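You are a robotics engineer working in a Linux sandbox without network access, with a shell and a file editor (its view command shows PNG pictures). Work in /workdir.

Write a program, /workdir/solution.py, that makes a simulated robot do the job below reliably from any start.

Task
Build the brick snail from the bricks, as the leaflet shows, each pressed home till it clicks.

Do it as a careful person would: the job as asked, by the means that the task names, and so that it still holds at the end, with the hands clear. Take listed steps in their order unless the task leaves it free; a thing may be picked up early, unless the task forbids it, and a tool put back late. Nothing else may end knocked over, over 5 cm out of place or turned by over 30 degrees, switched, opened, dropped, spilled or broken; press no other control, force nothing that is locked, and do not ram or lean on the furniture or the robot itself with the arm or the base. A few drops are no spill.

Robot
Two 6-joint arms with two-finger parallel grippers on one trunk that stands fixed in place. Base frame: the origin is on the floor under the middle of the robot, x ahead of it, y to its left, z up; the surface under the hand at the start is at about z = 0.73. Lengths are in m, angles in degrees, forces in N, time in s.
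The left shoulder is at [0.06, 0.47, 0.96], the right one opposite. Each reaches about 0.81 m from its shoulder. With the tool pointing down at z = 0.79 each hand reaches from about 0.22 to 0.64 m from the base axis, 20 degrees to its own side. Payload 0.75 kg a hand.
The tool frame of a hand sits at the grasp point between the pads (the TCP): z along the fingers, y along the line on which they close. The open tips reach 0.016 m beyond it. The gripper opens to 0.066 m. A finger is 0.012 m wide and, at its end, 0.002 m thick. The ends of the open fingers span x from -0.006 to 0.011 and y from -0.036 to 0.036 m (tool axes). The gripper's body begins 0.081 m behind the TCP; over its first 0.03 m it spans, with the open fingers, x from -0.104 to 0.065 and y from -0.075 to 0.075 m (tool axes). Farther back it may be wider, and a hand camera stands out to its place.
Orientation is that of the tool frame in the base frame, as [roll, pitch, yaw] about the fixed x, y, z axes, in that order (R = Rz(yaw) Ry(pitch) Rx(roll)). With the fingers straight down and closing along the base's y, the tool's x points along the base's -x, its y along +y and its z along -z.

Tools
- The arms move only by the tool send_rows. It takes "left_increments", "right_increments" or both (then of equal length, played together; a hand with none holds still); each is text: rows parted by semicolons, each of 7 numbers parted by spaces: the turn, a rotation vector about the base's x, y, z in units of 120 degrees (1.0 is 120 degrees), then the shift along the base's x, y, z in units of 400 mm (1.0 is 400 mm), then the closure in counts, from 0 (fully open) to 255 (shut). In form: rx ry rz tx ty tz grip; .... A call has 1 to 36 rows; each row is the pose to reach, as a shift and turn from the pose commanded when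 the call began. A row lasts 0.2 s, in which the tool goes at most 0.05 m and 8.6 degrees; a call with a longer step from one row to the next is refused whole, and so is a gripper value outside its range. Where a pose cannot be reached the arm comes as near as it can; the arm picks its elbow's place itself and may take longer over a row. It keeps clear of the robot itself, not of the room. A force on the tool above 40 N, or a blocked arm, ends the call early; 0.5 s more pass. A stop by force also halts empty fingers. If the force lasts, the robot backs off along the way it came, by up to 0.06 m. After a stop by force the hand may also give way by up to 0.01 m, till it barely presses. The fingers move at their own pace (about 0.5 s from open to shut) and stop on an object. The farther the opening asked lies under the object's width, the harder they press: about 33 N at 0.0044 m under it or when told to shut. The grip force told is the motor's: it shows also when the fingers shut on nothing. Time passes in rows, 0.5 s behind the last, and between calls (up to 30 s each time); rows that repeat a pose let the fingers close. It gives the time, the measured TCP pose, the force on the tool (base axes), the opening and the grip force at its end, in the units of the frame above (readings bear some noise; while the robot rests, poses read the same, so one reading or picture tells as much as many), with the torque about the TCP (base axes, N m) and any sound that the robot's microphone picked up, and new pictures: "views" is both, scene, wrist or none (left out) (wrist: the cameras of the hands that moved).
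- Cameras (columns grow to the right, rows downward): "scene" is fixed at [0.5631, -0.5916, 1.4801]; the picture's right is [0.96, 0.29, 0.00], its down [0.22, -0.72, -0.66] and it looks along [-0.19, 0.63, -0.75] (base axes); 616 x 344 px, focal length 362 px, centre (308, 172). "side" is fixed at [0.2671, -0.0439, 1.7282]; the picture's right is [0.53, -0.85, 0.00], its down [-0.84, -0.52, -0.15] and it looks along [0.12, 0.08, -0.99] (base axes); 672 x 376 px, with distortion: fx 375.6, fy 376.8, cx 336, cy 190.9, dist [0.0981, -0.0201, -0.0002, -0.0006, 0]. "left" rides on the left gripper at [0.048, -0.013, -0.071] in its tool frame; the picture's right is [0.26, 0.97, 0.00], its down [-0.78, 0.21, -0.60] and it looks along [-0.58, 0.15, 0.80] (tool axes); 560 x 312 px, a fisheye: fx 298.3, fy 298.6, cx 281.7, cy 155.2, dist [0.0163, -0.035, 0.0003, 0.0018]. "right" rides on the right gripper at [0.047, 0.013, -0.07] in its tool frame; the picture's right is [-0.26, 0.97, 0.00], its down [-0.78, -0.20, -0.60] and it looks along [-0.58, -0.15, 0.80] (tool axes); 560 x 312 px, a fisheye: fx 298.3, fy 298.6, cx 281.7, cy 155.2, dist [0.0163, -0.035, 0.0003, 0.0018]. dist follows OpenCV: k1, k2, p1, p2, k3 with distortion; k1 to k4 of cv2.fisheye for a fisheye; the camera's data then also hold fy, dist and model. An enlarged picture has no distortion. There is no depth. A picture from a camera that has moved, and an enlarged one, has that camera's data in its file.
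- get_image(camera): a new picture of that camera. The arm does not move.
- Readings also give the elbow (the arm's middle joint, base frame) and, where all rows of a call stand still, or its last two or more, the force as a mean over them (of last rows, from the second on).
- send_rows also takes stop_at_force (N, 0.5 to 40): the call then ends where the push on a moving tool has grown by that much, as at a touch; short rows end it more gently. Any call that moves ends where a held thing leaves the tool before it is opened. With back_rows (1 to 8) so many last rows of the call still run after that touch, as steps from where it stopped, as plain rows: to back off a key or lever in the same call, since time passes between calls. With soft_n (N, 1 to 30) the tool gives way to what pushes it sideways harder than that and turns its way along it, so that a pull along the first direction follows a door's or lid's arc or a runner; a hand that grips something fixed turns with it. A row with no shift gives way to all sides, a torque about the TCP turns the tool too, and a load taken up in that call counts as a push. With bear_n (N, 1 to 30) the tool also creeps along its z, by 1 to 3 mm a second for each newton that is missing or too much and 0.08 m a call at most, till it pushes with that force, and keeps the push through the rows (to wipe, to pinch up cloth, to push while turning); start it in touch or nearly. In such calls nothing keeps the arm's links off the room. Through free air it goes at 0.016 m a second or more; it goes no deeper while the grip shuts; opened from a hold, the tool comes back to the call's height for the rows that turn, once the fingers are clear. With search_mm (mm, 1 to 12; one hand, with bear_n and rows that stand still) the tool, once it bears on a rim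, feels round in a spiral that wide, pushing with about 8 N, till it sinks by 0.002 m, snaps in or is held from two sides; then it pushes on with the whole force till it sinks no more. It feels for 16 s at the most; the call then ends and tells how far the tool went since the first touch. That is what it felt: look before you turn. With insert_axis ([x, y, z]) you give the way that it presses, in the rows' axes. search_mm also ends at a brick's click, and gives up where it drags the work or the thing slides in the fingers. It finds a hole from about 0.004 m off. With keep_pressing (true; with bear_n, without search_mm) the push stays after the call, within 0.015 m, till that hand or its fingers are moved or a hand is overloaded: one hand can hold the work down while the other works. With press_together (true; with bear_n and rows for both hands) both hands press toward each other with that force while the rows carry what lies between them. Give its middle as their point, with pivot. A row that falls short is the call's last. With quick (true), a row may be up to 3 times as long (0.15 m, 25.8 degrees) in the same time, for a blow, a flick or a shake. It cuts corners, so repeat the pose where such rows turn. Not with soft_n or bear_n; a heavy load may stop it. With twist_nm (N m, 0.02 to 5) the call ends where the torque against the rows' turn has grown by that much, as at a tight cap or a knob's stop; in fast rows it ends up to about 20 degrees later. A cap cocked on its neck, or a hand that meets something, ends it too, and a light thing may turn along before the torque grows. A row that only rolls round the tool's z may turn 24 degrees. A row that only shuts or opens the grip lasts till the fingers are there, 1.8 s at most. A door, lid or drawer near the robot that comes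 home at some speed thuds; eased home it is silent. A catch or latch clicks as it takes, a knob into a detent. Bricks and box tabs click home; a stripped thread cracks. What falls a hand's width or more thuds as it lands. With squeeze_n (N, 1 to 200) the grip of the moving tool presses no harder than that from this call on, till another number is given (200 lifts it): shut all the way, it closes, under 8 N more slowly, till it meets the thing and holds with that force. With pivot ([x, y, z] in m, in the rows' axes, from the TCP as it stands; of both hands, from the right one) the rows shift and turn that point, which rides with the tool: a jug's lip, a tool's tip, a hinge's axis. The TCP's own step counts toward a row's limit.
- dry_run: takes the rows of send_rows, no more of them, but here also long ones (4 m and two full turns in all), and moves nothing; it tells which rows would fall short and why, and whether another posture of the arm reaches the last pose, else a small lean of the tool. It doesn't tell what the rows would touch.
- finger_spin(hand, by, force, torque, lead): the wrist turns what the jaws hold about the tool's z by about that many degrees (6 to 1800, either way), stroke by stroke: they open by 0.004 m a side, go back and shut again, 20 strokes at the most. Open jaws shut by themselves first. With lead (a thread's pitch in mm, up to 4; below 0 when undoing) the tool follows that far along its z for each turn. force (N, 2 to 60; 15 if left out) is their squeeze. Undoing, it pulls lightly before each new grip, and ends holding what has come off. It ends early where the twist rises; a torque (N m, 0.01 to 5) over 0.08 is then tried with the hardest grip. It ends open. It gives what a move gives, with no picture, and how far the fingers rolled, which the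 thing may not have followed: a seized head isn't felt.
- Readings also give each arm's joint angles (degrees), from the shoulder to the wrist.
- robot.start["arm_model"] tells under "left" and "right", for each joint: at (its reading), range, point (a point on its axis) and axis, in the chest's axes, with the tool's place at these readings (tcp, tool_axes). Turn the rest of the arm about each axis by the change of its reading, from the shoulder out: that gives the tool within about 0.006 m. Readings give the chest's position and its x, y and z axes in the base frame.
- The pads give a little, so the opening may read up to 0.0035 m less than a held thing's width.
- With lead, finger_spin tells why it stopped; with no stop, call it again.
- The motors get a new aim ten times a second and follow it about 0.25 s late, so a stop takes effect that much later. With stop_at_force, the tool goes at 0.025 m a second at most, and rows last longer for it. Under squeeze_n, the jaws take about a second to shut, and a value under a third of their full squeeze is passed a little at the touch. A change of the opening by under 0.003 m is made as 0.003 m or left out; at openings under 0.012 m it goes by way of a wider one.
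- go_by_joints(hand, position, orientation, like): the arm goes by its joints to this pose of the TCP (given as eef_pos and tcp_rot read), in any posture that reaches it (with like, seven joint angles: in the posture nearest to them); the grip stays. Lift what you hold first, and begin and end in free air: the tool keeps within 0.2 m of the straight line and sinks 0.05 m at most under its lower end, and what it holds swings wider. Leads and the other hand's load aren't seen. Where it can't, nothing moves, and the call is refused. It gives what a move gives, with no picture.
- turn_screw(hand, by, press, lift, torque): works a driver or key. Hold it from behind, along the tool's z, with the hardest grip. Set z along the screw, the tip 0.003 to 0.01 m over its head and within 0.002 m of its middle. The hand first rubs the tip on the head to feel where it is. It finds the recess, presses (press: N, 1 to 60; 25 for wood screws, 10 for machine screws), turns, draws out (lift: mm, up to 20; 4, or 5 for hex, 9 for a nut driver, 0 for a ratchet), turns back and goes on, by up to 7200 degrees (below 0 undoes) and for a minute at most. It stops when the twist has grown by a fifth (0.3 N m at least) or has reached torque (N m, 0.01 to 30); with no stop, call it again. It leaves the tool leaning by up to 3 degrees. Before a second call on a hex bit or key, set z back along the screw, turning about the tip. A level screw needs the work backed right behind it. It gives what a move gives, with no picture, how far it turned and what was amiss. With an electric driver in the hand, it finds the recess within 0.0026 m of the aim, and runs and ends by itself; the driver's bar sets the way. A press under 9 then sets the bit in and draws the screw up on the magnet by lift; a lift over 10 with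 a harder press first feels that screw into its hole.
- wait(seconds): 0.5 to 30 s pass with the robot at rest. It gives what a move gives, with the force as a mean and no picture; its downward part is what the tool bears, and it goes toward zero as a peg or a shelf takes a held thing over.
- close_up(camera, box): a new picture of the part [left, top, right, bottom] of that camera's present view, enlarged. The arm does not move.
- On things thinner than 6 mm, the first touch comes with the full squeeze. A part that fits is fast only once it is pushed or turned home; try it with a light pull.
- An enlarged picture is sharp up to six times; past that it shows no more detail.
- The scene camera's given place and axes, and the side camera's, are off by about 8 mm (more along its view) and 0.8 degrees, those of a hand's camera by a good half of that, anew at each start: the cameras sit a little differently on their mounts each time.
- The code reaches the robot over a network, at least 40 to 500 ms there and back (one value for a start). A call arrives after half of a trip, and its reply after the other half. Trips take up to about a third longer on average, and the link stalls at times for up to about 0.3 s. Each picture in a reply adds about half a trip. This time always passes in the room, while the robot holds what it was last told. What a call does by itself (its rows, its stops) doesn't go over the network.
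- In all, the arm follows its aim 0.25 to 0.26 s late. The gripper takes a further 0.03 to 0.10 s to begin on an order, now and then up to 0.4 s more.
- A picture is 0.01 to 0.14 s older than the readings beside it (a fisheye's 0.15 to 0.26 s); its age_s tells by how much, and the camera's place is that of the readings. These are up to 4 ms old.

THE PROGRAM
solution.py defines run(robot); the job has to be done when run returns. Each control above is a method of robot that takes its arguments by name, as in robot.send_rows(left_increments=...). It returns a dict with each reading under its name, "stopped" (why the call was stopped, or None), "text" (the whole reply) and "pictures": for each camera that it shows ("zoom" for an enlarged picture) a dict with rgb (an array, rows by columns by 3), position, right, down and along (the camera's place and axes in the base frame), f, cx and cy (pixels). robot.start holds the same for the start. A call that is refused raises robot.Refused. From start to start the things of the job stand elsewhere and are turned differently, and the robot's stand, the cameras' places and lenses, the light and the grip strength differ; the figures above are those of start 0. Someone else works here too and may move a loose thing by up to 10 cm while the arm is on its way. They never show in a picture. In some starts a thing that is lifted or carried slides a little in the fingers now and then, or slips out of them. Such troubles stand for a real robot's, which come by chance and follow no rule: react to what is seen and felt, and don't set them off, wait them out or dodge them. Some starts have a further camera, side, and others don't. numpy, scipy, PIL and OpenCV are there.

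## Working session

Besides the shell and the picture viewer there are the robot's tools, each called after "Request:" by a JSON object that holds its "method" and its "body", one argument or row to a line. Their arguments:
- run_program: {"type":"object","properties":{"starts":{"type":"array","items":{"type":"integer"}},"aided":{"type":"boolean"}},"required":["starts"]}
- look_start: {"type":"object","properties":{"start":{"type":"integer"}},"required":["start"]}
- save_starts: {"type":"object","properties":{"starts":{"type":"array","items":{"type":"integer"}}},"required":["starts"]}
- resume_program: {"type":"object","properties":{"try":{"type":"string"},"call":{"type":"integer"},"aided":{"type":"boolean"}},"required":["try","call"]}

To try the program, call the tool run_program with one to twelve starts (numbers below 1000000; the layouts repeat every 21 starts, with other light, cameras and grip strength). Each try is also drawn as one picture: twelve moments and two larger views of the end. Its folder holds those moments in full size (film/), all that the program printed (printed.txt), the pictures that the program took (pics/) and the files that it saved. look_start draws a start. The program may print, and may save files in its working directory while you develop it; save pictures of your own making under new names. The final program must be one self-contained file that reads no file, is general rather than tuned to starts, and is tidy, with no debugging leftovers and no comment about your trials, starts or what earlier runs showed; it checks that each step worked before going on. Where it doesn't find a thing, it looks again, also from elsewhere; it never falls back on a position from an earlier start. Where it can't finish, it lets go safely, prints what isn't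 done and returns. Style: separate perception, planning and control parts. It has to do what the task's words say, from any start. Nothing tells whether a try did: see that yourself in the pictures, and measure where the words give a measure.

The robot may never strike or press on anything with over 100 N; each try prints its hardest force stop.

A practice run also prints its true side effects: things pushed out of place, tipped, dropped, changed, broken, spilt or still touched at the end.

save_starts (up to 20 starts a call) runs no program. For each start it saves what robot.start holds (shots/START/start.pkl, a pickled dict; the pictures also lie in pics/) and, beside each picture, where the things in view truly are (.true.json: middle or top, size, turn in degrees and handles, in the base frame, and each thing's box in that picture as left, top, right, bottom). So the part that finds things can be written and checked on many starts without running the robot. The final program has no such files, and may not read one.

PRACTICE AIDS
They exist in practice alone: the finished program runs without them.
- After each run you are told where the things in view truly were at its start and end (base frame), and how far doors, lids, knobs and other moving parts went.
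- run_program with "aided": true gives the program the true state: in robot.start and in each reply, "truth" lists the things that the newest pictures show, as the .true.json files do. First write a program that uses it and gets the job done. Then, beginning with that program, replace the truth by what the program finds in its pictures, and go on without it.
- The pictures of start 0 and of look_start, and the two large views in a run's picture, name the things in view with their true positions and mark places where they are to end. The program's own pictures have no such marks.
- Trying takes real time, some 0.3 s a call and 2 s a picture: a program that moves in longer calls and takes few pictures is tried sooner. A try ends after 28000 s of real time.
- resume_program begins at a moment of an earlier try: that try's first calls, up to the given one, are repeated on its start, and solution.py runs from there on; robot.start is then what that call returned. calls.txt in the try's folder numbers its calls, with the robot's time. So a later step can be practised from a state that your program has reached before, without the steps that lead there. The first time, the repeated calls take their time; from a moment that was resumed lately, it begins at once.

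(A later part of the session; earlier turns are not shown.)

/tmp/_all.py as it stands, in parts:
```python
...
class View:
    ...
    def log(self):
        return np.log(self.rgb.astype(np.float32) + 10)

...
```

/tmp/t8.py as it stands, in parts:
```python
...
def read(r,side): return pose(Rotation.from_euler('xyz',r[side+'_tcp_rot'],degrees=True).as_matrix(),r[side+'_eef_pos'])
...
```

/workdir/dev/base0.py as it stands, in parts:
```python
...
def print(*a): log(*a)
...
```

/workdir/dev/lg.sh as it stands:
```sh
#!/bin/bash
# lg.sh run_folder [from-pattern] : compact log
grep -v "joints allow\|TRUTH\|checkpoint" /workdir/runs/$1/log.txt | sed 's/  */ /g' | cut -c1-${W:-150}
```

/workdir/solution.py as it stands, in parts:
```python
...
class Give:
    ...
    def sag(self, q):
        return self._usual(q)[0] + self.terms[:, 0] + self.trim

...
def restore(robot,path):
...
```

```bash
cd /workdir; cat > dev/slides.py <<'EOF'
import glob,re,sys
for r in [r for p in sys.argv[1:] for r in sorted(glob.glob('/workdir/runs/'+p+'_*'))]:
    L=open(r+'/log.txt').read().splitlines();out=[];picks=0
    for i,l in enumerate(L):
        picks+='shut' in l
        m=re.search(r'held (\S+) n(\d+) \[\s*(\S+)\s+(\S+)\s+(\S+) \|\s*(\S+?)\s+(\S+?)\s+(\S+)\]',l.replace('|',' | ').replace('  |',' |').replace('-',' -'))
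        if m and (abs(float(m[3]))>2 or float(m[5])>2 or abs(float(m[7]))>3):
            ctx='lift' if 'shut' in L[i-2] else 'push' if 'push' in L[i-1] else 'carry' if ('held' in L[i-2] or ' to ' in L[i-2]) else 'other'
            out.append('%s(%s,%s,%s)'%(ctx,m[3],m[5],m[7]))
    print(r[14:].ljust(14),picks,' '.join(out))
EOF
python3 dev/slides.py 030 031 032 033 034
```

```text
030_start0     8 
030_start1     18 carry(0.3,3.9,-0.7)
030_start10    23 
030_start11    21 lift(-2.3,-4.4,-0.4) carry(0.0,3.0,0.4)
030_start19    24 
030_start3     21 carry(0.9,2.6,1.4) carry(0.3,2.5,-0.1) carry(0.1,2.5,-0.4)
030_start4     17 other(-0.2,2.1,-0.7) carry(0.1,2.4,0.1) carry(2.3,3.8,1.6)
030_start6     25 
031_start4     0 
032_start0     0 
033_start0     25 
033_start1     25 carry(1.1,2.9,1.0) carry(0.2,2.2,1.3)
033_start12    23 
033_start2     23 carry(0.2,2.2,-0.2)
033_start5     23 
033_start7     25 
033_start8     20 
033_start9     25 
034_start13    19 
034_start14    23 
034_start15    22 carry(-0.3,5.6,-1.2) carry(0.0,3.3,-0.1)
034_start16    58 other(0.1,2.2,0.1) carry(-0.2,3.1,-1.3) carry(0.3,4.0,0.6) carry(0.0,3.0,-0.5)
034_start17    24 other(2.6,9.0,-0.5) carry(0.2,3.0,-1.3)
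034_start18    24 
034_start20    24 carry(0.1,2.1,-0.2) carry(-0.7,3.1,-4.2) carry(-1.2,3.0,-3.7)
034_start4     26 carry(0.1,2.3,-0.3) carry(0.1,4.0,-0.5) carry(1.0,3.5,-1.3) carry(-2.2,2.5,-1.9) other(-0.1,2.4,-0.3) lift(-2.5,-1.9,0.6)
```

```bash
cd /workdir; W=170 dev/lg.sh 034_start17 | grep -B12 -A22 "held 0.74 n324"; echo ------; W=170 dev/lg.sh 034_start15 | grep -B6 -A22 "held 0.65 n268"
```

```text
 go [ 0.7 -1.9 -0.2 | -0.1 0.1 -0.0] t 95 w 0.0475 [-2.37, -3.46, 2.29] sync [-0.833 0.145 -1.242]
 go [ -0.5 -1.1 0.7 | -0.1 0.1 -0.1] t 96 w 0.0475 [2.94, 4.52, -3.58] sync [0.479 0.222 1.444]
 go [ -1.2 -0.2 -0.5 | -0.2 -0.1 0.2] t 98 w 0.0475 [-2.48, -3.43, 2.04] sync [-0.801 0.057 -1.432]
 go [ -1.3 0.3 -0.8 | 0.1 -0.2 0.3] t 100 w 0.0475 [-0.66, -0.97, 2.23] sync [-0.676 0.24 -0.811]
 shut 0.0305 29.1
 go [ -1.0 1.3 -1.8 | 0.2 0.1 0.2] t 102 w 0.0305 [0.69, 0.85, -4.06] sync [0.72 0.221 0.08 ]
 held 0.75 n334 [ -0.4 -0.3 -0.3 | 0.3 -0.4 0.4]
 go [ -2.2 1.2 -2.5 | 0.1 0.2 0.1] t 105 w 0.0305 [-2.86, -3.02, 1.15] sync [-0.74 0.241 -1.82 ]
 held 0.75 n334 [ 0.2 0.0 -0.3 | 0.1 0.1 0.1]
 sight plate 12 rise 0 0.74 0.84 n715 [ -1.4 -7.2 0.4 | -0.3 0.3 -0.2]
 pic 8 site
 go [ -0.5 2.1 0.2 | 0.3 -0.2 0.5] t 108 w 0.0242 [-1.79, -0.58, 5.31] sync [-0.393 -0.161 -0.41 ]
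 held 0.74 n324 [ 2.6 0.1 9.0 | -0.3 -0.5 -0.1]
 sight plate 12 rise 0 0.73 0.84 n747 [ 0.1 -0.1 -0.0 | 0.0 0.1 -0.1]
 pic 9 site
 REL [ -1.2 -2.8 3.3 | -0.6 0.1 -0.0]
 go [ -2.1 -1.4 -2.1 | -0.2 0.4 0.0] t 113 w 0.0242 [5.05, 4.87, -4.47] sync [0.777 0.477 2.107]
 held 0.77 n323 [ 0.0 0.0 0.0 | -0.0 0.2 -0.0]
 hang? 0.76 [ -0.1 0.0 3.6 | -0.5 0.0 -0.0]
 HANGS
 go [ -1.2 0.6 0.2 | -0.2 0.2 -0.0] t 115 w 0.0242 [-4.46, -3.88, 3.55] sync [-0.796 -0.192 -1.643]
 SOUND heard: click
 push 20 [4.77, 4.51, 21.37] sync [-0.196 0.595 1.996] xyz [ 407.002 -133.321 771.572] w 0.0242
 push 0 [0.04, -0.02, -0.2] sync [-0.124 0.003 -0.056] xyz [ 406.217 -133.448 771.972] w 0.0242
 push 0 [3.98, 3.14, 1.0] sync [0.28 0.6 1.148] xyz [ 406.216 -133.545 771.669] w 0.0242
 go [ 0.4 0.0 -0.4 | -0.1 0.0 0.0] t 123 w 0.0334 [0.31, 0.83, -3.64] sync [0.688 0.103 0.358]
 sight plate 12 rise 0 0.80 0.87 n1579 [ -1.5 0.5 0.4 | 0.1 -0.1 0.1]
 pic 10 locate
 sight plate 12 rise 0 0.80 0.87 n1579 [ 0.0 0.0 0.0 | -0.0 0.1 0.0]
 misfit yellow 2x4 brick 0.83 n361 [ 0.0 0.0 0.2 | 0.1 0.1 -0.0]
===== yellow 2x4 brick
 go [ -1.7 -0.6 -0.2 | 0.2 -0.4 0.1] t 129 w 0.066 [4.06, 0.86, -0.1] sync [-0.08 0.762 0.9 ]
 go [ -0.3 0.9 -0.1 | 0.0 0.0 0.5] t 133 w 0.066 [-3.59, 0.83, -0.77] sync [-0.615 -0.008 -1.056]
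 go [ -1.2 1.5 -0.8 | -0.1 0.0 0.2] t 137 w 0.066 [-3.48, 2.55, 1.1] sync [-0.928 0.414 -1.774]
 go [ -0.2 -0.2 0.9 | -0.2 -0.1 0.3] t 140 w 0.066 [-1.23, 0.57, -2.16] sync [-0.391 0.192 -0.46 ]
------
 go [ 1.0 -0.7 0.4 | -0.2 -0.1 0.0] t 294 w 0.048 [0.42, -0.25, 2.51] sync [-0.382 -0.25 0.145]
 go [ 1.4 -0.9 0.5 | -0.2 -0.1 -0.1] t 296 w 0.048 [0.25, -0.45, 2.57] sync [-0.403 -0.374 0.183]
 shut 0.0304 32.9
 go [ 1.0 0.1 -0.4 | 0.1 0.1 0.0] t 299 w 0.0304 [-0.63, 0.03, -4.65] sync [ 0.5 -0.263 -0.03 ]
 held 0.74 n264 [ -0.6 -0.1 -0.9 | 0.4 -0.4 -0.1]
 go [ -0.1 1.2 -0.5 | -0.0 -0.1 0.1] t 304 w 0.0304 [-4.26, 6.33, 0.5] sync [-1.316 0.309 -2.653]
 held 0.65 n268 [ -0.3 -0.2 5.6 | 0.1 -1.2 -0.2]
 sight plate 12 rise 0 0.80 0.86 n648 [ -4.0 -5.2 2.0 | -0.1 0.2 0.1]
 pic 30 site
 go [ -0.7 0.3 0.0 | -0.1 0.1 -0.1] t 307 w 0.0304 [-3.91, 6.37, 1.02] sync [-1.267 -0.035 -2.563]
 held 0.66 n268 [ 0.0 -0.0 -0.0 | -0.0 -0.1 0.0]
 sight plate 12 rise 0 0.76 0.83 n608 [ 0.1 0.0 0.4 | 0.0 0.1 -0.0]
 pic 31 site
 REL [ -0.5 -1.6 4.2 | -0.1 0.2 -0.0]
 go [ -0.4 -0.3 0.2 | 0.2 -0.2 0.1] t 312 w 0.0304 [5.55, -8.42, -2.82] sync [1.015 0.162 3.352]
 held 0.67 n268 [ 0.0 -0.0 -0.0 | 0.0 0.0 -0.0]
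 hang? 0.21 [ -0.8 -0.6 15.5 | 4.8 0.2 0.6]
 sight plate 12 rise 0 0.77 0.84 n605 [ 0.0 -0.3 -0.3 | 0.0 0.0 -0.0]
 pic 32 site
 REL [ 0.3 -2.0 4.6 | -0.3 -0.1 0.1]
 go [ -0.7 1.7 0.3 | 0.1 0.1 -0.1] t 316 w 0.0304 [5.62, -8.44, -2.57] sync [0.673 0.863 2.905]
 held 0.64 n268 [ 0.0 0.1 -0.1 | -0.1 -0.0 -0.0]
 hang? 0.17 [ -1.1 3.4 0.7 | -4.6 0.4 -0.1]
 sight plate 12 rise 0 0.77 0.84 n598 [ 0.5 -1.0 0.2 | -0.0 -0.1 0.3]
 pic 33 site
 REL [ -1.7 0.4 4.5 | -0.0 0.1 -0.2]
 go [ -0.1 2.1 -0.4 | 0.2 0.2 -0.1] t 321 w 0.0304 [5.95, -9.02, -2.48] sync [0.904 0.681 3.439]
 held 0.67 n268 [ 0.0 -0.1 0.0 | 0.1 0.1 0.0]
 hang? 0.16 [ -2.4 0.0 6.9 | 2.7 -3.7 2.0]
```

```bash
cd /workdir; cat dev/mk.sh; cat dev/e_shape.py | head -30; sed -n 1,400p runs/034_start4/calls.txt | awk '$2>124 && $2<150'; grep -c "SOUND.*click" runs/03[34]_*/log.txt; grep "SOUND" runs/03[34]_*/log.txt | grep -v "heard: click$"; cat shots/20/pics/000_side.true.json | head -c 700
```

```text
#!/bin/bash
# usage: mk.sh [extra files]  -> solution.py = sources + debug helpers + extras ; mk.sh final -> clean
cd /workdir
if [ "$1" = final ]; then cat src/[a-y]_*.py | grep -v '#D$' > solution.py; else cat src/[a-y]_*.py dev/dbg.py "$@" > solution.py; fi
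python3 -m py_compile solution.py && echo built


def run(robot):
    job=Job(robot);hand=job.hands[0];chain=hand.chain
    job.hands[1].park()
    cam=View(robot.start['pictures']['scene']);eye=cam.frame[:3,3]
    tcp=np.array([0.45,-0.08,0.9]);out=[]
    for lean,roll in ((0,0),(0,90),(0,-90),(0,45),(-50,0),(-50,90)):
        ray=unit(tcp+[0,0.07,0.07]-eye);z=unit(-UP-ray*(-UP@ray));x=np.cross(ray,z)
        frame=pose(np.array([x,ray,z]).T,tcp)@pose(turn((lean*DEG,0,0)))@flat_pose(0,0,0,roll*DEG)
        try: r=robot.go_by_joints(hand='left',position=tcp.tolist(),orientation=Rotation.from_matrix(frame[:3,:3]).as_euler('xyz',degrees=True).tolist())
        except robot.Refused as e: log(lean,roll,e);continue
        hand._note(r);hand.aim=chain.solve(frame);hand.grip(0.0476)
        c=cam.pixels(apply(hand.tool,(0,0,-0.08)));box=[round(c[0]-80),round(c[1]-70),round(c[0]+80),round(c[1]+70)]
        v=View(robot.close_up(camera='scene',box=box)['pictures']['zoom'])
        out.append((lean,roll,hand.tool,v.rgb,v.frame,v.focal,v.centre))
    pickle.dump(out,open('shape.pkl','wb'))
59 124.3 s send_rows
60 124.6 s close_up
61 127.5 s send_rows
62 129.8 s send_rows
63 130.1 s close_up
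64 131.8 s send_rows
65 133.4 s send_rows
66 134.8 s send_rows
67 136.2 s send_rows
68 138.8 s send_rows
69 139.1 s close_up
70 140.8 s send_rows
71 142.6 s send_rows
72 144.4 s send_rows
73 146.0 s send_rows
74 146.3 s close_up
75 148.6 s send_rows
runs/033_start0/log.txt:14
runs/033_start1/log.txt:14
runs/033_start12/log.txt:14
runs/033_start2/log.txt:14
runs/033_start5/log.txt:13
runs/033_start7/log.txt:14
runs/033_start8/log.txt:14
runs/033_start9/log.txt:14
runs/034_start13/log.txt:14
runs/034_start14/log.txt:15
runs/034_start15/log.txt:14
runs/034_start16/log.txt:10
runs/034_start17/log.txt:14
runs/034_start18/log.txt:15
runs/034_start20/log.txt:11
runs/034_start4/log.txt:13
runs/033_start5/log.txt:      SOUND heard: click, click
runs/034_start14/log.txt:      SOUND heard: pop, click
runs/034_start14/log.txt:      SOUND heard: pop
runs/034_start18/log.txt:      SOUND heard: pop
{"time_s": 0.0, "things": [{"name": "green base plate", "centre": [0.466, -0.117, 0.735], "size": [0.192, 0.096, 0.011], "yaw": 83.0, "tilt": 0, "foot_top_z": [0.73, 0.741], "box": [340, 122, 373, 168]}, {"name": "yellow two-by-two sloped brick", "centre": [0.304, -0.28, 0.742], "size": [0.032, 0.032, 0.023], "yaw": -87.0, "tilt": 0, "foot_top_z": [0.73, 0.753], "box": [416, 250, 433, 270]}, {"name": "yellow two-by-four brick", "centre": [0.257, -0.038, 0.742], "size": [0.064, 0.032, 0.023], "yaw": -165.0, "tilt": 0, "foot_top_z": [0.73, 0.753], "box": [300, 220, 320, 252]}, {"name": "yellow two-by-four brick", "centre": [0.422, 0.02, 0.742], "size": [0.064, 0.032, 0.023], "yaw": 179.0, "til
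```

```bash
cd /workdir; cat > dev/e_pull.py <<'EOF'


def run(robot):
    import glob
    job=restore(robot,sorted(glob.glob('/workdir/runs/034_start4/ck_*'))[0]);hand=job.hands[0]
    hand.aim=hand.joints+hand.give.sag(hand.joints);hand.closure=255
    def show(tag):
        r=robot.close_up(camera='side',box=[200,80,470,300])
        print(tag,[l for l in r['text'].splitlines() if 'heard' in l],[(t['name'],t['centre'],t['tilt'],t['foot_top_z']) for t in r['truth'] if 'plate' in t['name'] or 'two-by-four' in t['name']])
    show('before')
    for k in range(4):
        r=robot.send_rows(left_increments='0 0 0 0 0 0.02 255;0 0 0 0 0 0.02 255',views='wrist')
        print(r['left_eef_pos'],r['left_ft_force'],[l for l in r['text'].splitlines() if 'heard' in l],[(t['name'],t['centre'],t['tilt'],t['foot_top_z']) for t in r['truth'] if 'plate' in t['name'] or 'two-by-four' in t['name']])
EOF
cp solution.py /tmp/solution_033.py; dev/mk.sh dev/e_pull.py; W=170 dev/lg.sh 034_start18 | grep -B22 -A25 "heard: pop"
```

```text
built
 sight plate 12 rise 0 0.71 0.79 n1341 [ 1.7 -4.6 -1.9 | -0.3 0.6 0.0]
 pic 95 site
 go [ -0.7 1.3 0.1 | 0.0 0.0 0.1] t 909 w 0.0143 [1.07, 0.78, 2.29] sync [-0.632 -0.046 0.367]
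 held 0.59 n52 [ -0.1 -0.0 0.1 | -0.0 0.1 0.0]
 sight plate 12 rise 0 0.70 0.76 n912 [ -0.1 0.1 0.2 | 0.0 0.1 0.0]
 pic 96 site
 REL [ -0.3 0.4 3.2 | -0.1 -0.2 -0.0]
 push 2.0 [0.14, -0.3, 6.37] sync [-0.284 -0.014 0.303] xyz [ 493.787 -339.256 823.549] w 0.0143
 push 3.2 [2.16, -0.91, 8.89] sync [-0.255 0.317 0.422] xyz [ 493.762 -339.336 823.529] w 0.0143
 push 4.4 [4.02, -0.87, 11.65] sync [-0.005 0.53 0.914] xyz [ 493.763 -339.235 823.329] w 0.0143
 push 5.6000000000000005 [2.97, -1.83, 13.21] sync [-0.025 0.432 0.621] xyz [ 493.729 -339.313 823.308] w 0.0143
 push 0 [-0.95, -0.54, 0.28] sync [-0.067 -0.182 -0.589] xyz [ 493.918 -339.508 823.601] w 0.0143
 go [ 2.1 0.9 0.8 | 0.0 -0.3 0.1] t 921 w 0.0143 [7.03, 2.14, -2.98] sync [ 0.806 -0.076 2.545]
 held 0.60 n52 [ 0.0 -0.1 -0.0 | 0.4 0.0 -0.0]
 hang? 0.70 [ 4.3 -2.9 14.1 | 0.4 -0.7 -0.6]
 sight plate 12 rise 0 0.70 0.77 n944 [ 0.7 0.3 0.1 | -0.0 -0.1 0.2]
 pic 97 site
 REL [ 0.2 0.1 2.4 | -0.1 -0.1 0.1]
 push 2.0 [4.89, 0.9, 4.85] sync [-0.387 0.728 0.804] xyz [ 492.598 -339.596 820.821] w 0.0143
 push 3.2 [3.34, -0.66, 5.58] sync [-0.517 0.288 0.728] xyz [ 491.28 -338.472 820.006] w 0.0143
 SOUND heard: click
 push 4.4 [4.27, -1.31, 11.22] sync [-0.051 0.602 0.728] xyz [ 491.25 -338.744 819.287] w 0.0143
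 SOUND heard: pop
 push 0 [0.24, 0.39, -0.43] sync [-0.027 -0.005 0.387] xyz [ 491.14 -338.941 819.586] w 0.0143
 SET black round attempts 2 heard: clickheard: pop
 push 0 [-0.98, -0.06, -1.69] sync [-0.18 -0.137 -0.014] xyz [ 491.033 -338.834 819.68 ] w 0.0143
 go [ -0.8 -0.2 -0.2 | 0.1 -0.0 0.1] t 935 w 0.0234 [-0.37, -0.13, -3.63] sync [ 0.372 0.38 -0.243]
 go [ -0.5 -0.6 -0.4 | 0.5 -0.4 -0.1] t 942 w 0.0143 [0.95, 0.49, 2.6] sync [-0.958 0.598 -0.503]
 sight plate 12 rise 0 0.68 0.78 n1023 [ -4.7 5.1 -0.1 | 0.1 -0.4 -0.7]
 pic 98 locate
 go [ -1.4 -0.9 -0.4 | 0.1 -0.1 0.2] t 944 w 0.0143 [1.75, 0.53, 2.29] sync [-0.847 0.486 0.13 ]
 go [ 0.2 0.1 1.3 | 0.2 -0.2 0.1] t 946 w 0.0143 [-4.62, -2.08, 2.04] sync [-1.064 0.064 -1.753]
 push 20 [9.03, 3.63, 27.06] sync [0.096 1.326 2.229] xyz [ 495.634 -312.755 814.465] w 0.0138
 push 23 [8.22, 2.97, 32.5] sync [0.219 1.401 1.921] xyz [ 495.727 -312.74 814.342] w 0.014
 push 26 [9.38, 3.48, 35.38] sync [0.21 1.607 2.387] xyz [ 495.528 -312.83 814.327] w 0.0138
 push 0 [0.25, 0.02, 2.2] sync [ 0.043 0.373 -0.054] xyz [ 495.712 -312.811 815.197] w 0.0146
 go [ -0.4 -0.3 0.2 | -0.0 -0.0 -0.1] t 954 w 0.0143 [-0.02, -0.27, -3.74] sync [ 0.417 0.26 -0.009]
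 MEND yellow 2x3 brick 
 go [ -1.9 1.7 0.9 | -0.1 -0.2 0.4] t 958 w 0.0143 [-6.66, -3.11, -0.06] sync [-1.296 0.111 -2.28 ]
 sight plate 12 rise 0 0.76 0.83 n1254 [ 0.3 -0.3 0.4 | -0.2 -0.0 0.1]
 pic 99 locate
 go [ -0.4 0.8 0.3 | -0.1 -0.3 0.3] t 960 w 0.0143 [1.47, 0.83, 2.19] sync [-0.787 0.085 0.213]
 go [ -0.8 0.6 0.7 | 0.0 0.1 -0.0] t 962 w 0.0143 [-0.35, -0.19, 4.98] sync [-0.488 -0.135 0.02 ]
 push 20 [4.36, 2.66, 26.63] sync [-0.233 1.125 1.239] xyz [ 489.745 -255.898 833.442] w 0.0138
 push 23 [9.33, 4.68, 31.89] sync [0.144 1.528 2.49 ] xyz [ 489.84 -255.889 833.422] w 0.0138
 push 26 [9.4, 4.56, 36.41] sync [0.321 1.644 2.53 ] xyz [ 489.843 -255.886 833.31 ] w 0.0138
 push 0 [-0.48, -0.14, 0.48] sync [-0.072 0.068 -0.118] xyz [ 489.847 -255.887 834.004] w 0.0143
 go [ -0.1 -1.1 0.5 | -0.0 -0.2 -0.1] t 971 w 0.0143 [-0.15, 0.24, -3.69] sync [ 0.301 0.428 -0.265]
 MEND red 2x2 slope 
 go [ -0.4 1.7 -0.7 | 0.1 -0.1 0.3] t 974 w 0.0143 [-6.56, -3.59, -0.16] sync [-0.98 -0.208 -2.483]
```

Request:
{"method": "resume_program", "body": {
  "try": "034_start4",
  "call": 70,
  "aided": true
}}

```text
start 4: the program ran to its end; ended at 147 s after 5 calls; force stops 0; side effects: snail is still touched; picture: runs/036_start4/film.png
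truly, at the start (base frame, m): green base plate middle [0.376, 0.054, 0.735], turned -174.0 degrees; yellow two-by-two sloped brick middle [0.56, -0.191, 0.742], turned 169.0 degrees; yellow two-by-four brick middle [0.285, 0.218, 0.742], turned -114.0 degrees; yellow two-by-four brick middle [0.467, -0.167, 0.742], turned -63.0 degrees; red two-by-three brick middle [0.436, 0.179, 0.742], turned 162.0 degrees; white two-by-three brick middle [0.469, -0.379, 0.742], turned -157.0 degrees; yellow two-by-two brick middle [0.401, 0.256, 0.742], turned -135.0 degrees; white two-by-two brick middle [0.475, -0.057, 0.742], turned 38.0 degrees; blue two-by-four brick middle [0.528, -0.289, 0.742], turned 101.0 degrees; red two-by-two sloped brick middle [0.299, -0.051, 0.742], turned 9.0 degrees; white two-by-two brick middle [0.429, -0.317, 0.742], turned -57.0 degrees; red two-by-two sloped brick middle [0.59, 0.178, 0.742], turned -174.0 degrees; yellow two-by-three brick middle [0.537, 0.017, 0.742], turned 61.0 degrees; black round brick middle [0.357, -0.068, 0.742], turned -45.0 degrees; black round brick middle [0.389, -0.128, 0.742], turned 82.0 degrees; sticker middle [0.431, 0.375, 0.805], turned -90.0 degrees
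truly, at the end (base frame, m): green base plate middle [0.372, 0.06, 0.757], turned -174.0 degrees; yellow two-by-two sloped brick middle [0.56, -0.191, 0.742], turned 169.0 degrees; yellow two-by-four brick middle [0.325, 0.055, 0.77], turned 6.0 degrees; yellow two-by-four brick middle [0.467, -0.167, 0.742], turned -63.0 degrees; red two-by-three brick middle [0.45, 0.206, 0.742], turned 141.0 degrees; white two-by-three brick middle [0.469, -0.379, 0.742], turned -157.0 degrees; yellow two-by-two brick middle [0.401, 0.256, 0.742], turned -135.0 degrees; white two-by-two brick middle [0.475, -0.057, 0.742], turned 38.0 degrees; blue two-by-four brick middle [0.528, -0.289, 0.742], turned 101.0 degrees; red two-by-two sloped brick middle [0.299, -0.051, 0.742], turned 9.0 degrees; white two-by-two brick middle [0.429, -0.317, 0.742], turned -57.0 degrees; red two-by-two sloped brick middle [0.59, 0.178, 0.742], turned -174.0 degrees; yellow two-by-three brick middle [0.537, 0.017, 0.742], turned 61.0 degrees; black round brick middle [0.357, -0.068, 0.742], turned -45.0 degrees; black round brick middle [0.389, -0.128, 0.742], turned 82.0 degrees; pot lid middle [0.36, -0.74, 0.741], turned -90.0 degrees
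truly, parts that move: gift box front wall turns from 90 (shut) to 0 (open) degrees: 0 at the start, 0 to 0 on the way, 0 at the end
before [] [('green base plate', [0.375, 0.055, 0.735], 0, [0.73, 0.741]), ('yellow two-by-four brick', [0.327, 0.05, 0.748], 0, [0.736, 0.76]), ('yellow two-by-four brick', [0.467, -0.167, 0.742], 0, [0.73, 0.753]), ('blue two-by-four brick', [0.528, -0.289, 0.742], 0, [0.73, 0.753])]
[0.3306, 0.052, 0.7626] [3.4, -6.2, -4.7] [] [('green base plate', [0.374, 0.057, 0.736], 0, [0.73, 0.742]), ('yellow two-by-four brick', [0.326, 0.052, 0.749], 0, [0.737, 0.761]), ('yellow two-by-four brick', [0.467, -0.167, 0.742], 0, [0.73, 0.753]), ('blue two-by-four brick', [0.528, -0.289, 0.742], 0, [0.73, 0.753])]
[0.3303, 0.0525, 0.7712] [4.2, -6.5, -5.1] [] [('green base plate', [0.374, 0.058, 0.744], 1, [0.738, 0.751]), ('yellow two-by-four brick', [0.326, 0.052, 0.757], 1, [0.745, 0.769]), ('yellow two-by-four brick', [0.467, -0.167, 0.742], 0, [0.73, 0.753]), ('blue two-by-four brick', [0.528, -0.289, 0.742], 0, [0.73, 0.753])]
[0.3298, 0.0533, 0.7776] [3.1, -4.0, -5.2] [] [('green base plate', [0.373, 0.058, 0.751], 1, [0.745, 0.757]), ('yellow two-by-four brick', [0.326, 0.053, 0.764], 1, [0.752, 0.776]), ('yellow two-by-four brick', [0.467, -0.167, 0.742], 0, [0.73, 0.753]), ('blue two-by-four brick', [0.528, -0.289, 0.742], 0, [0.73, 0.753])]
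[0.3288, 0.0547, 0.7833] [0.9, -0.9, -4.4] [] [('green base plate', [0.372, 0.06, 0.756], 1, [0.749, 0.764]), ('yellow two-by-four brick', [0.325, 0.055, 0.77], 1, [0.757, 0.782]), ('yellow two-by-four brick', [0.467, -0.167, 0.742], 0, [0.73, 0.753]), ('blue two-by-four brick', [0.528, -0.289, 0.742], 0, [0.73, 0.753])]
```

```bash
cd /workdir; W=150 dev/lg.sh 034_start18 | grep -A110 "heard: pop" | tail -n +26 | grep -v "^ go\|pic " | cut -c1-110; grep -h -B3 "heard: click" runs/03[034]_*/log.txt >/dev/null; for f in runs/03[034]_*/log.txt; do grep -A1 "SOUND" $f | grep "push" | tail -2 | awk '{printf "%s %s | ", $2, $5}'; done
```

```text
 MEND red 2x2 slope 
 sight plate 12 rise 0 0.76 0.83 n1033 [ 0.0 0.1 0.2 | 0.0 -0.1 -0.1]
 push 20 [3.67, 2.33, 26.89] sync [-0.06 0.754 1.239] xyz [ 487.942 -232.533 833.409] w 0.0138
 push 23 [8.14, 4.93, 31.8] sync [0.271 1.134 2.577] xyz [ 487.95 -232.539 833.417] w 0.0138
 push 26 [6.02, 3.63, 34.6] sync [0.054 1.388 1.949] xyz [ 487.645 -232.627 833.297] w 0.0135
 push 0 [-0.85, -0.34, -0.25] sync [-0.067 -0.15 0.024] xyz [ 487.844 -232.73 833.997] w 0.0143
 MEND white 2x2 brick 
 sight plate 12 rise 0 0.78 0.86 n919 [ -0.2 0.1 -0.0 | 0.0 0.0 0.0]
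 push 20 [4.94, 3.03, 27.0] sync [-0.082 0.995 1.39 ] xyz [ 486.686 -207.939 833.624] w 0.0138
 push 23 [5.41, 3.08, 30.33] sync [0.037 0.752 1.529] xyz [ 486.586 -207.938 833.525] w 0.0138
 push 26 [5.43, 3.47, 33.65] sync [0.1 0.813 1.72 ] xyz [ 486.584 -208.037 833.425] w 0.0138
 push 0 [-0.06, -0.2, -0.79] sync [-0.172 0.049 0.268] xyz [ 486.381 -208.335 834.125] w 0.0143
 MEND red 2x2 slope 
 sight plate 12 rise 0 0.76 0.85 n1027 [ -0.0 -0.3 0.2 | -0.1 0.0 0.0]
 sight plate 12 rise 0 0.76 0.85 n1027 [ -0.0 0.0 0.1 | -0.0 0.0 -0.0]
 misfit black round 0.00 n0 [ -0.0 0.0 0.0 | 0.0 0.0 0.0]
 sight plate 12 rise 0 0.69 0.78 n634 [ 0.4 0.4 -0.1 | 0.2 0.0 0.1]
 SOUND heard: click
 push 2.0 [2.17, 0.44, 5.99] sync [-0.364 0.237 0.614] xyz [ 489.642 -337.149 833.652] w 0.0
 push 0 [3.5, 1.12, 0.5] sync [0.075 0.357 0.518] xyz [ 490.643 -336.647 833.922] w 0.0
 TOP heard: click
 sight plate 12 rise 0 0.64 0.76 n2194 [ 0.5 -0.0 -0.2 | -0.2 0.1 0.0]
 sight plate 12 rise 0 0.64 0.76 n2194 [ 0.0 0.0 0.0 | -0.1 0.0 0.0]
 misfit black round 0.76 n77 [ 0.2 0.1 0.8 | -0.1 0.5 0.0]
===== black round
RELAY black round [0.525 0.256] left 0.01 0.0316 lean [ 0. -0.]
 sight round 1 rise 0 0.66 0.74 n76 [ -3.2 0.3 -0.9 | 0.2 0.1 -0.3]
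 sight round 1 rise 0 0.58 0.65 n76 [ 0.3 -0.2 -0.3 | 0.1 0.0 1.7]
 shut 0.0143 32.9
 held 0.61 n49 [ -0.1 0.0 0.1 | -0.1 0.6 -0.0]
 to [ 0.316 -0.002]
 held 0.63 n50 [ -0.1 -0.0 0.3 | 0.3 0.2 0.0]
PICK black round [ 0.317 -0.002] 0.03 0.0316
 sight round 1 rise 0 0.70 0.79 n77 [ -0.7 1.8 1.9 | 0.4 0.2 1.4]
 sight round 1 rise 0 0.64 0.80 n76 [ 0.1 0.4 0.0 | 0.1 0.2 -2.8]
 shut 0.0143 32.5
 held 0.62 n53 [ -0.1 -0.3 -0.0 | -0.3 0.7 -0.1]
 held 0.62 n53 [ -0.0 -0.1 0.2 | 0.1 0.6 -0.1]
 sight plate 12 rise 0 0.72 0.82 n1522 [ 1.4 -4.8 -1.6 | -0.2 0.7 0.1]
 held 0.59 n53 [ 0.0 0.0 0.1 | -0.1 0.3 -0.2]
 sight plate 12 rise 0 0.70 0.80 n1057 [ -0.1 0.1 0.0 | 0.1 -0.0 0.0]
 REL [ -0.1 0.1 2.6 | 0.0 -0.2 0.1]
 push 2.0 [0.05, -0.17, 4.62] sync [-0.486 -0.068 0.152] xyz [ 507.867 -336.518 823.849] w 0.0143
 push 3.2 [1.63, -1.35, 5.72] sync [-0.594 -0.028 0.227] xyz [ 507.447 -336.204 823.631] w 0.0143
 push 4.4 [0.39, -1.57, 4.56] sync [-0.539 -0.323 0.418] xyz [ 505.428 -333.982 821.414] w 0.0143
24 27.84] | 24 25.57] | 5.6000000000000005 7.45] | 5.6000000000000005 11.26] | 24 24.34] | 4.4 7.15] | 5.6000000000000005 10.07] | 5.6000000000000005 10.89] | 24 26.36] | 4.4 8.21] | 24 25.19] | 24 26.21] | 4.4 8.5] | 5.6000000000000005 13.89] | 4.4 8.6] | 3.2 11.76] | 3.2 4.67] | 4.4 9.12] | 6.800000000000001 8.04] | 5.6000000000000005 12.15] | 5.6000000000000005 9.9] | 6.800000000000001 12.28] | 5.6000000000000005 5.83] | 5.6000000000000005 8.49] | 3.2 7.27] | 5.6000000000000005 8.2] | 5.6000000000000005 8.33] | 4.4 11.55] | 5.6000000000000005 7.47] | 6.800000000000001 11.89] | 5.6000000000000005 6.47] | 5.6000000000000005 9.74] | 5.6000000000000005 8.27] | 2.0 8.46] | 24 26.24] | 2.0 6.2] | 24 26.59] | 24 25.18] | 4.4 10.02] | 5.6000000000000005 8.61] | 0 -0.43] | 5.6000000000000005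 10.34] | 24 27.41] | 24 26.27] | 5.6000000000000005 10.19] | 4.4 8.92] | 
```

```bash
cd /workdir; cat > /tmp/t.py <<'EOF'
import glob,re,sys,numpy as np,collections
R=collections.defaultdict(list);low=[]
for r in [r for p in ('030','033','034') for r in sorted(glob.glob('/workdir/runs/'+p+'_*'))]:
    L=open(r+'/log.txt').read().splitlines();tot=0;k=0;mx=0
    for i,l in enumerate(L):
        if 'shut' in l: tot=0;mx=0
        m=re.search(r'held (\S+) n(\d+) \[\s*(\S+)\s+(\S+)\s+(\S+) \|',l.replace('|',' | ').replace('  |',' |').replace('-',' -'))
        if m: tot+=float(m[5]);mx=max(mx,tot)
        m=re.match(r'  SET (.*) attempts (\d+)',l)
        if m: R[m[1]].append((tot,int(m[2])));low.append(mx)
        m=re.search(r'sight (\w+) \d+ rise (\S+) (\S+) (\S+) n(\d+) (.*)',l)
        if m and 0.43<float(m[3])<=0.56 and 'start20' not in r: print(r[14:],l.strip())
for k,v in R.items():
    v=np.array(v);print(k.ljust(18),np.sort(v[:,0])[[0,1,2,len(v)//2,-2,-1]].round(1),'attempts',v[:,1].mean().round(1),v[:,1].max())
print(np.sort(low)[-15:].round(1))
EOF
python3 /tmp/t.py
```

```text
030_start0 sight plate 12 rise 0 0.54 0.59 n1613 [  12.1    6.4   -0.7 | -0.2  -0.1   0.1]
030_start0 sight plate 12 rise 0 0.55 0.60 n1613 [  12.1    6.4   -0.7 | -0.2  -0.1   0.1]
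030_start0 sight plate 12 rise -0.006 0.55 0.60 n1613 [  12.1    6.4   -0.7 | -0.2  -0.1   0.1]
030_start11 sight plate 12 rise 0 0.46 0.49 n750 [  -5.2   -8.3    0.8 | -1.3   1.1   0.3]
030_start19 sight plate 12 rise 0.006 0.56 0.64 n772 [  -5.0   -2.4    7.7 |  0.0   0.1  -0.1]
030_start19 sight plate 12 rise 0 0.56 0.52 n919 [  -8.6    0.3    0.3 |  0.2  -1.2  -0.1]
030_start19 sight plate 12 rise 0 0.55 0.59 n983 [   7.8   -0.6   -0.1 |  0.9  -0.8   1.4]
030_start6 sight round 1 rise 0 0.49 0.55 n76 [ -12.5   -0.7    2.4 |  0.3   0.2   1.1]
030_start6 sight round 1 rise 0 0.55 0.70 n76 [ -12.6   -0.7    2.7 |  0.3   0.1   1.3]
030_start6 sight round 1 rise 0.006 0.55 0.70 n76 [ -12.8   -1.2    3.3 | -0.4   0.5   0.6]
030_start6 sight round 1 rise -0.006 0.55 0.70 n76 [ -12.4   -0.2    2.0 |  1.1  -0.3   1.7]
034_start13 sight plate 12 rise 0 0.48 0.55 n899 [  -1.6    3.0    0.7 |  0.6   1.2   1.5]
034_start16 sight brick 3 rise 0 0.46 0.50 n312 [  12.5    8.7   -1.2 |  0.1   0.3  -0.4]
034_start16 sight brick 3 rise 0 0.56 0.70 n285 [   0.3    0.9    0.2 | -0.1  -0.2  -0.2]
yellow 2x4 brick   [-5.9 -4.7 -3.2 -1.   0.2  0.9] attempts 2.1 9.0
red 2x3 brick      [-1.7 -1.7 -1.5 -0.9  3.   4.6] attempts 2.3 5.0
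white 2x3 brick    [-2.7 -2.3 -1.7 -0.7  0.2  2.6] attempts 2.0 7.0
yellow 2x2 brick   [-2.7 -2.5 -2.  -1.1  1.2  2.5] attempts 2.0 4.0
blue 2x4 brick     [-1.7 -1.5 -1.2 -0.8  1.6  2.9] attempts 1.9 4.0
white 2x2 brick    [-5.3 -3.6 -3.1 -0.6  1.2  2. ] attempts 2.2 9.0
red 2x2 slope      [-2.5 -2.3 -2.  -0.7  1.1  2. ] attempts 2.0 6.0
yellow 2x2 slope   [-3.9 -3.8 -3.1 -1.   1.5  3.7] attempts 3.0 7.0
yellow 2x3 brick   [-2.2 -2.1 -1.8 -1.1 -0.5  1.2] attempts 1.4 2.0
black round        [-0.9 -0.9 -0.9  0.3  1.9  4.1] attempts 2.5 11.0
[2.  2.1 2.2 2.2 2.6 2.6 2.7 2.8 2.8 2.9 3.1 3.7 4.1 4.1 4.7]
```

```bash
cd /workdir; python3 -c "
import cv2,glob,numpy as np
a=cv2.imread('runs/034_start20/v086_lost.jpg')
best=min(glob.glob('runs/034_start20/pics/*zoom.png'),key=lambda f:(lambda b: np.abs(b.astype(int)-a).mean() if b.shape==a.shape else 1e9)(cv2.imread(f)));print(best)
b=cv2.imread(best);cv2.imwrite('/tmp/m.png',cv2.resize(b[140:560,100:460],None,fx=2,fy=2,interpolation=cv2.INTER_CUBIC))"
```

```text
runs/034_start20/pics/491_zoom.png
```

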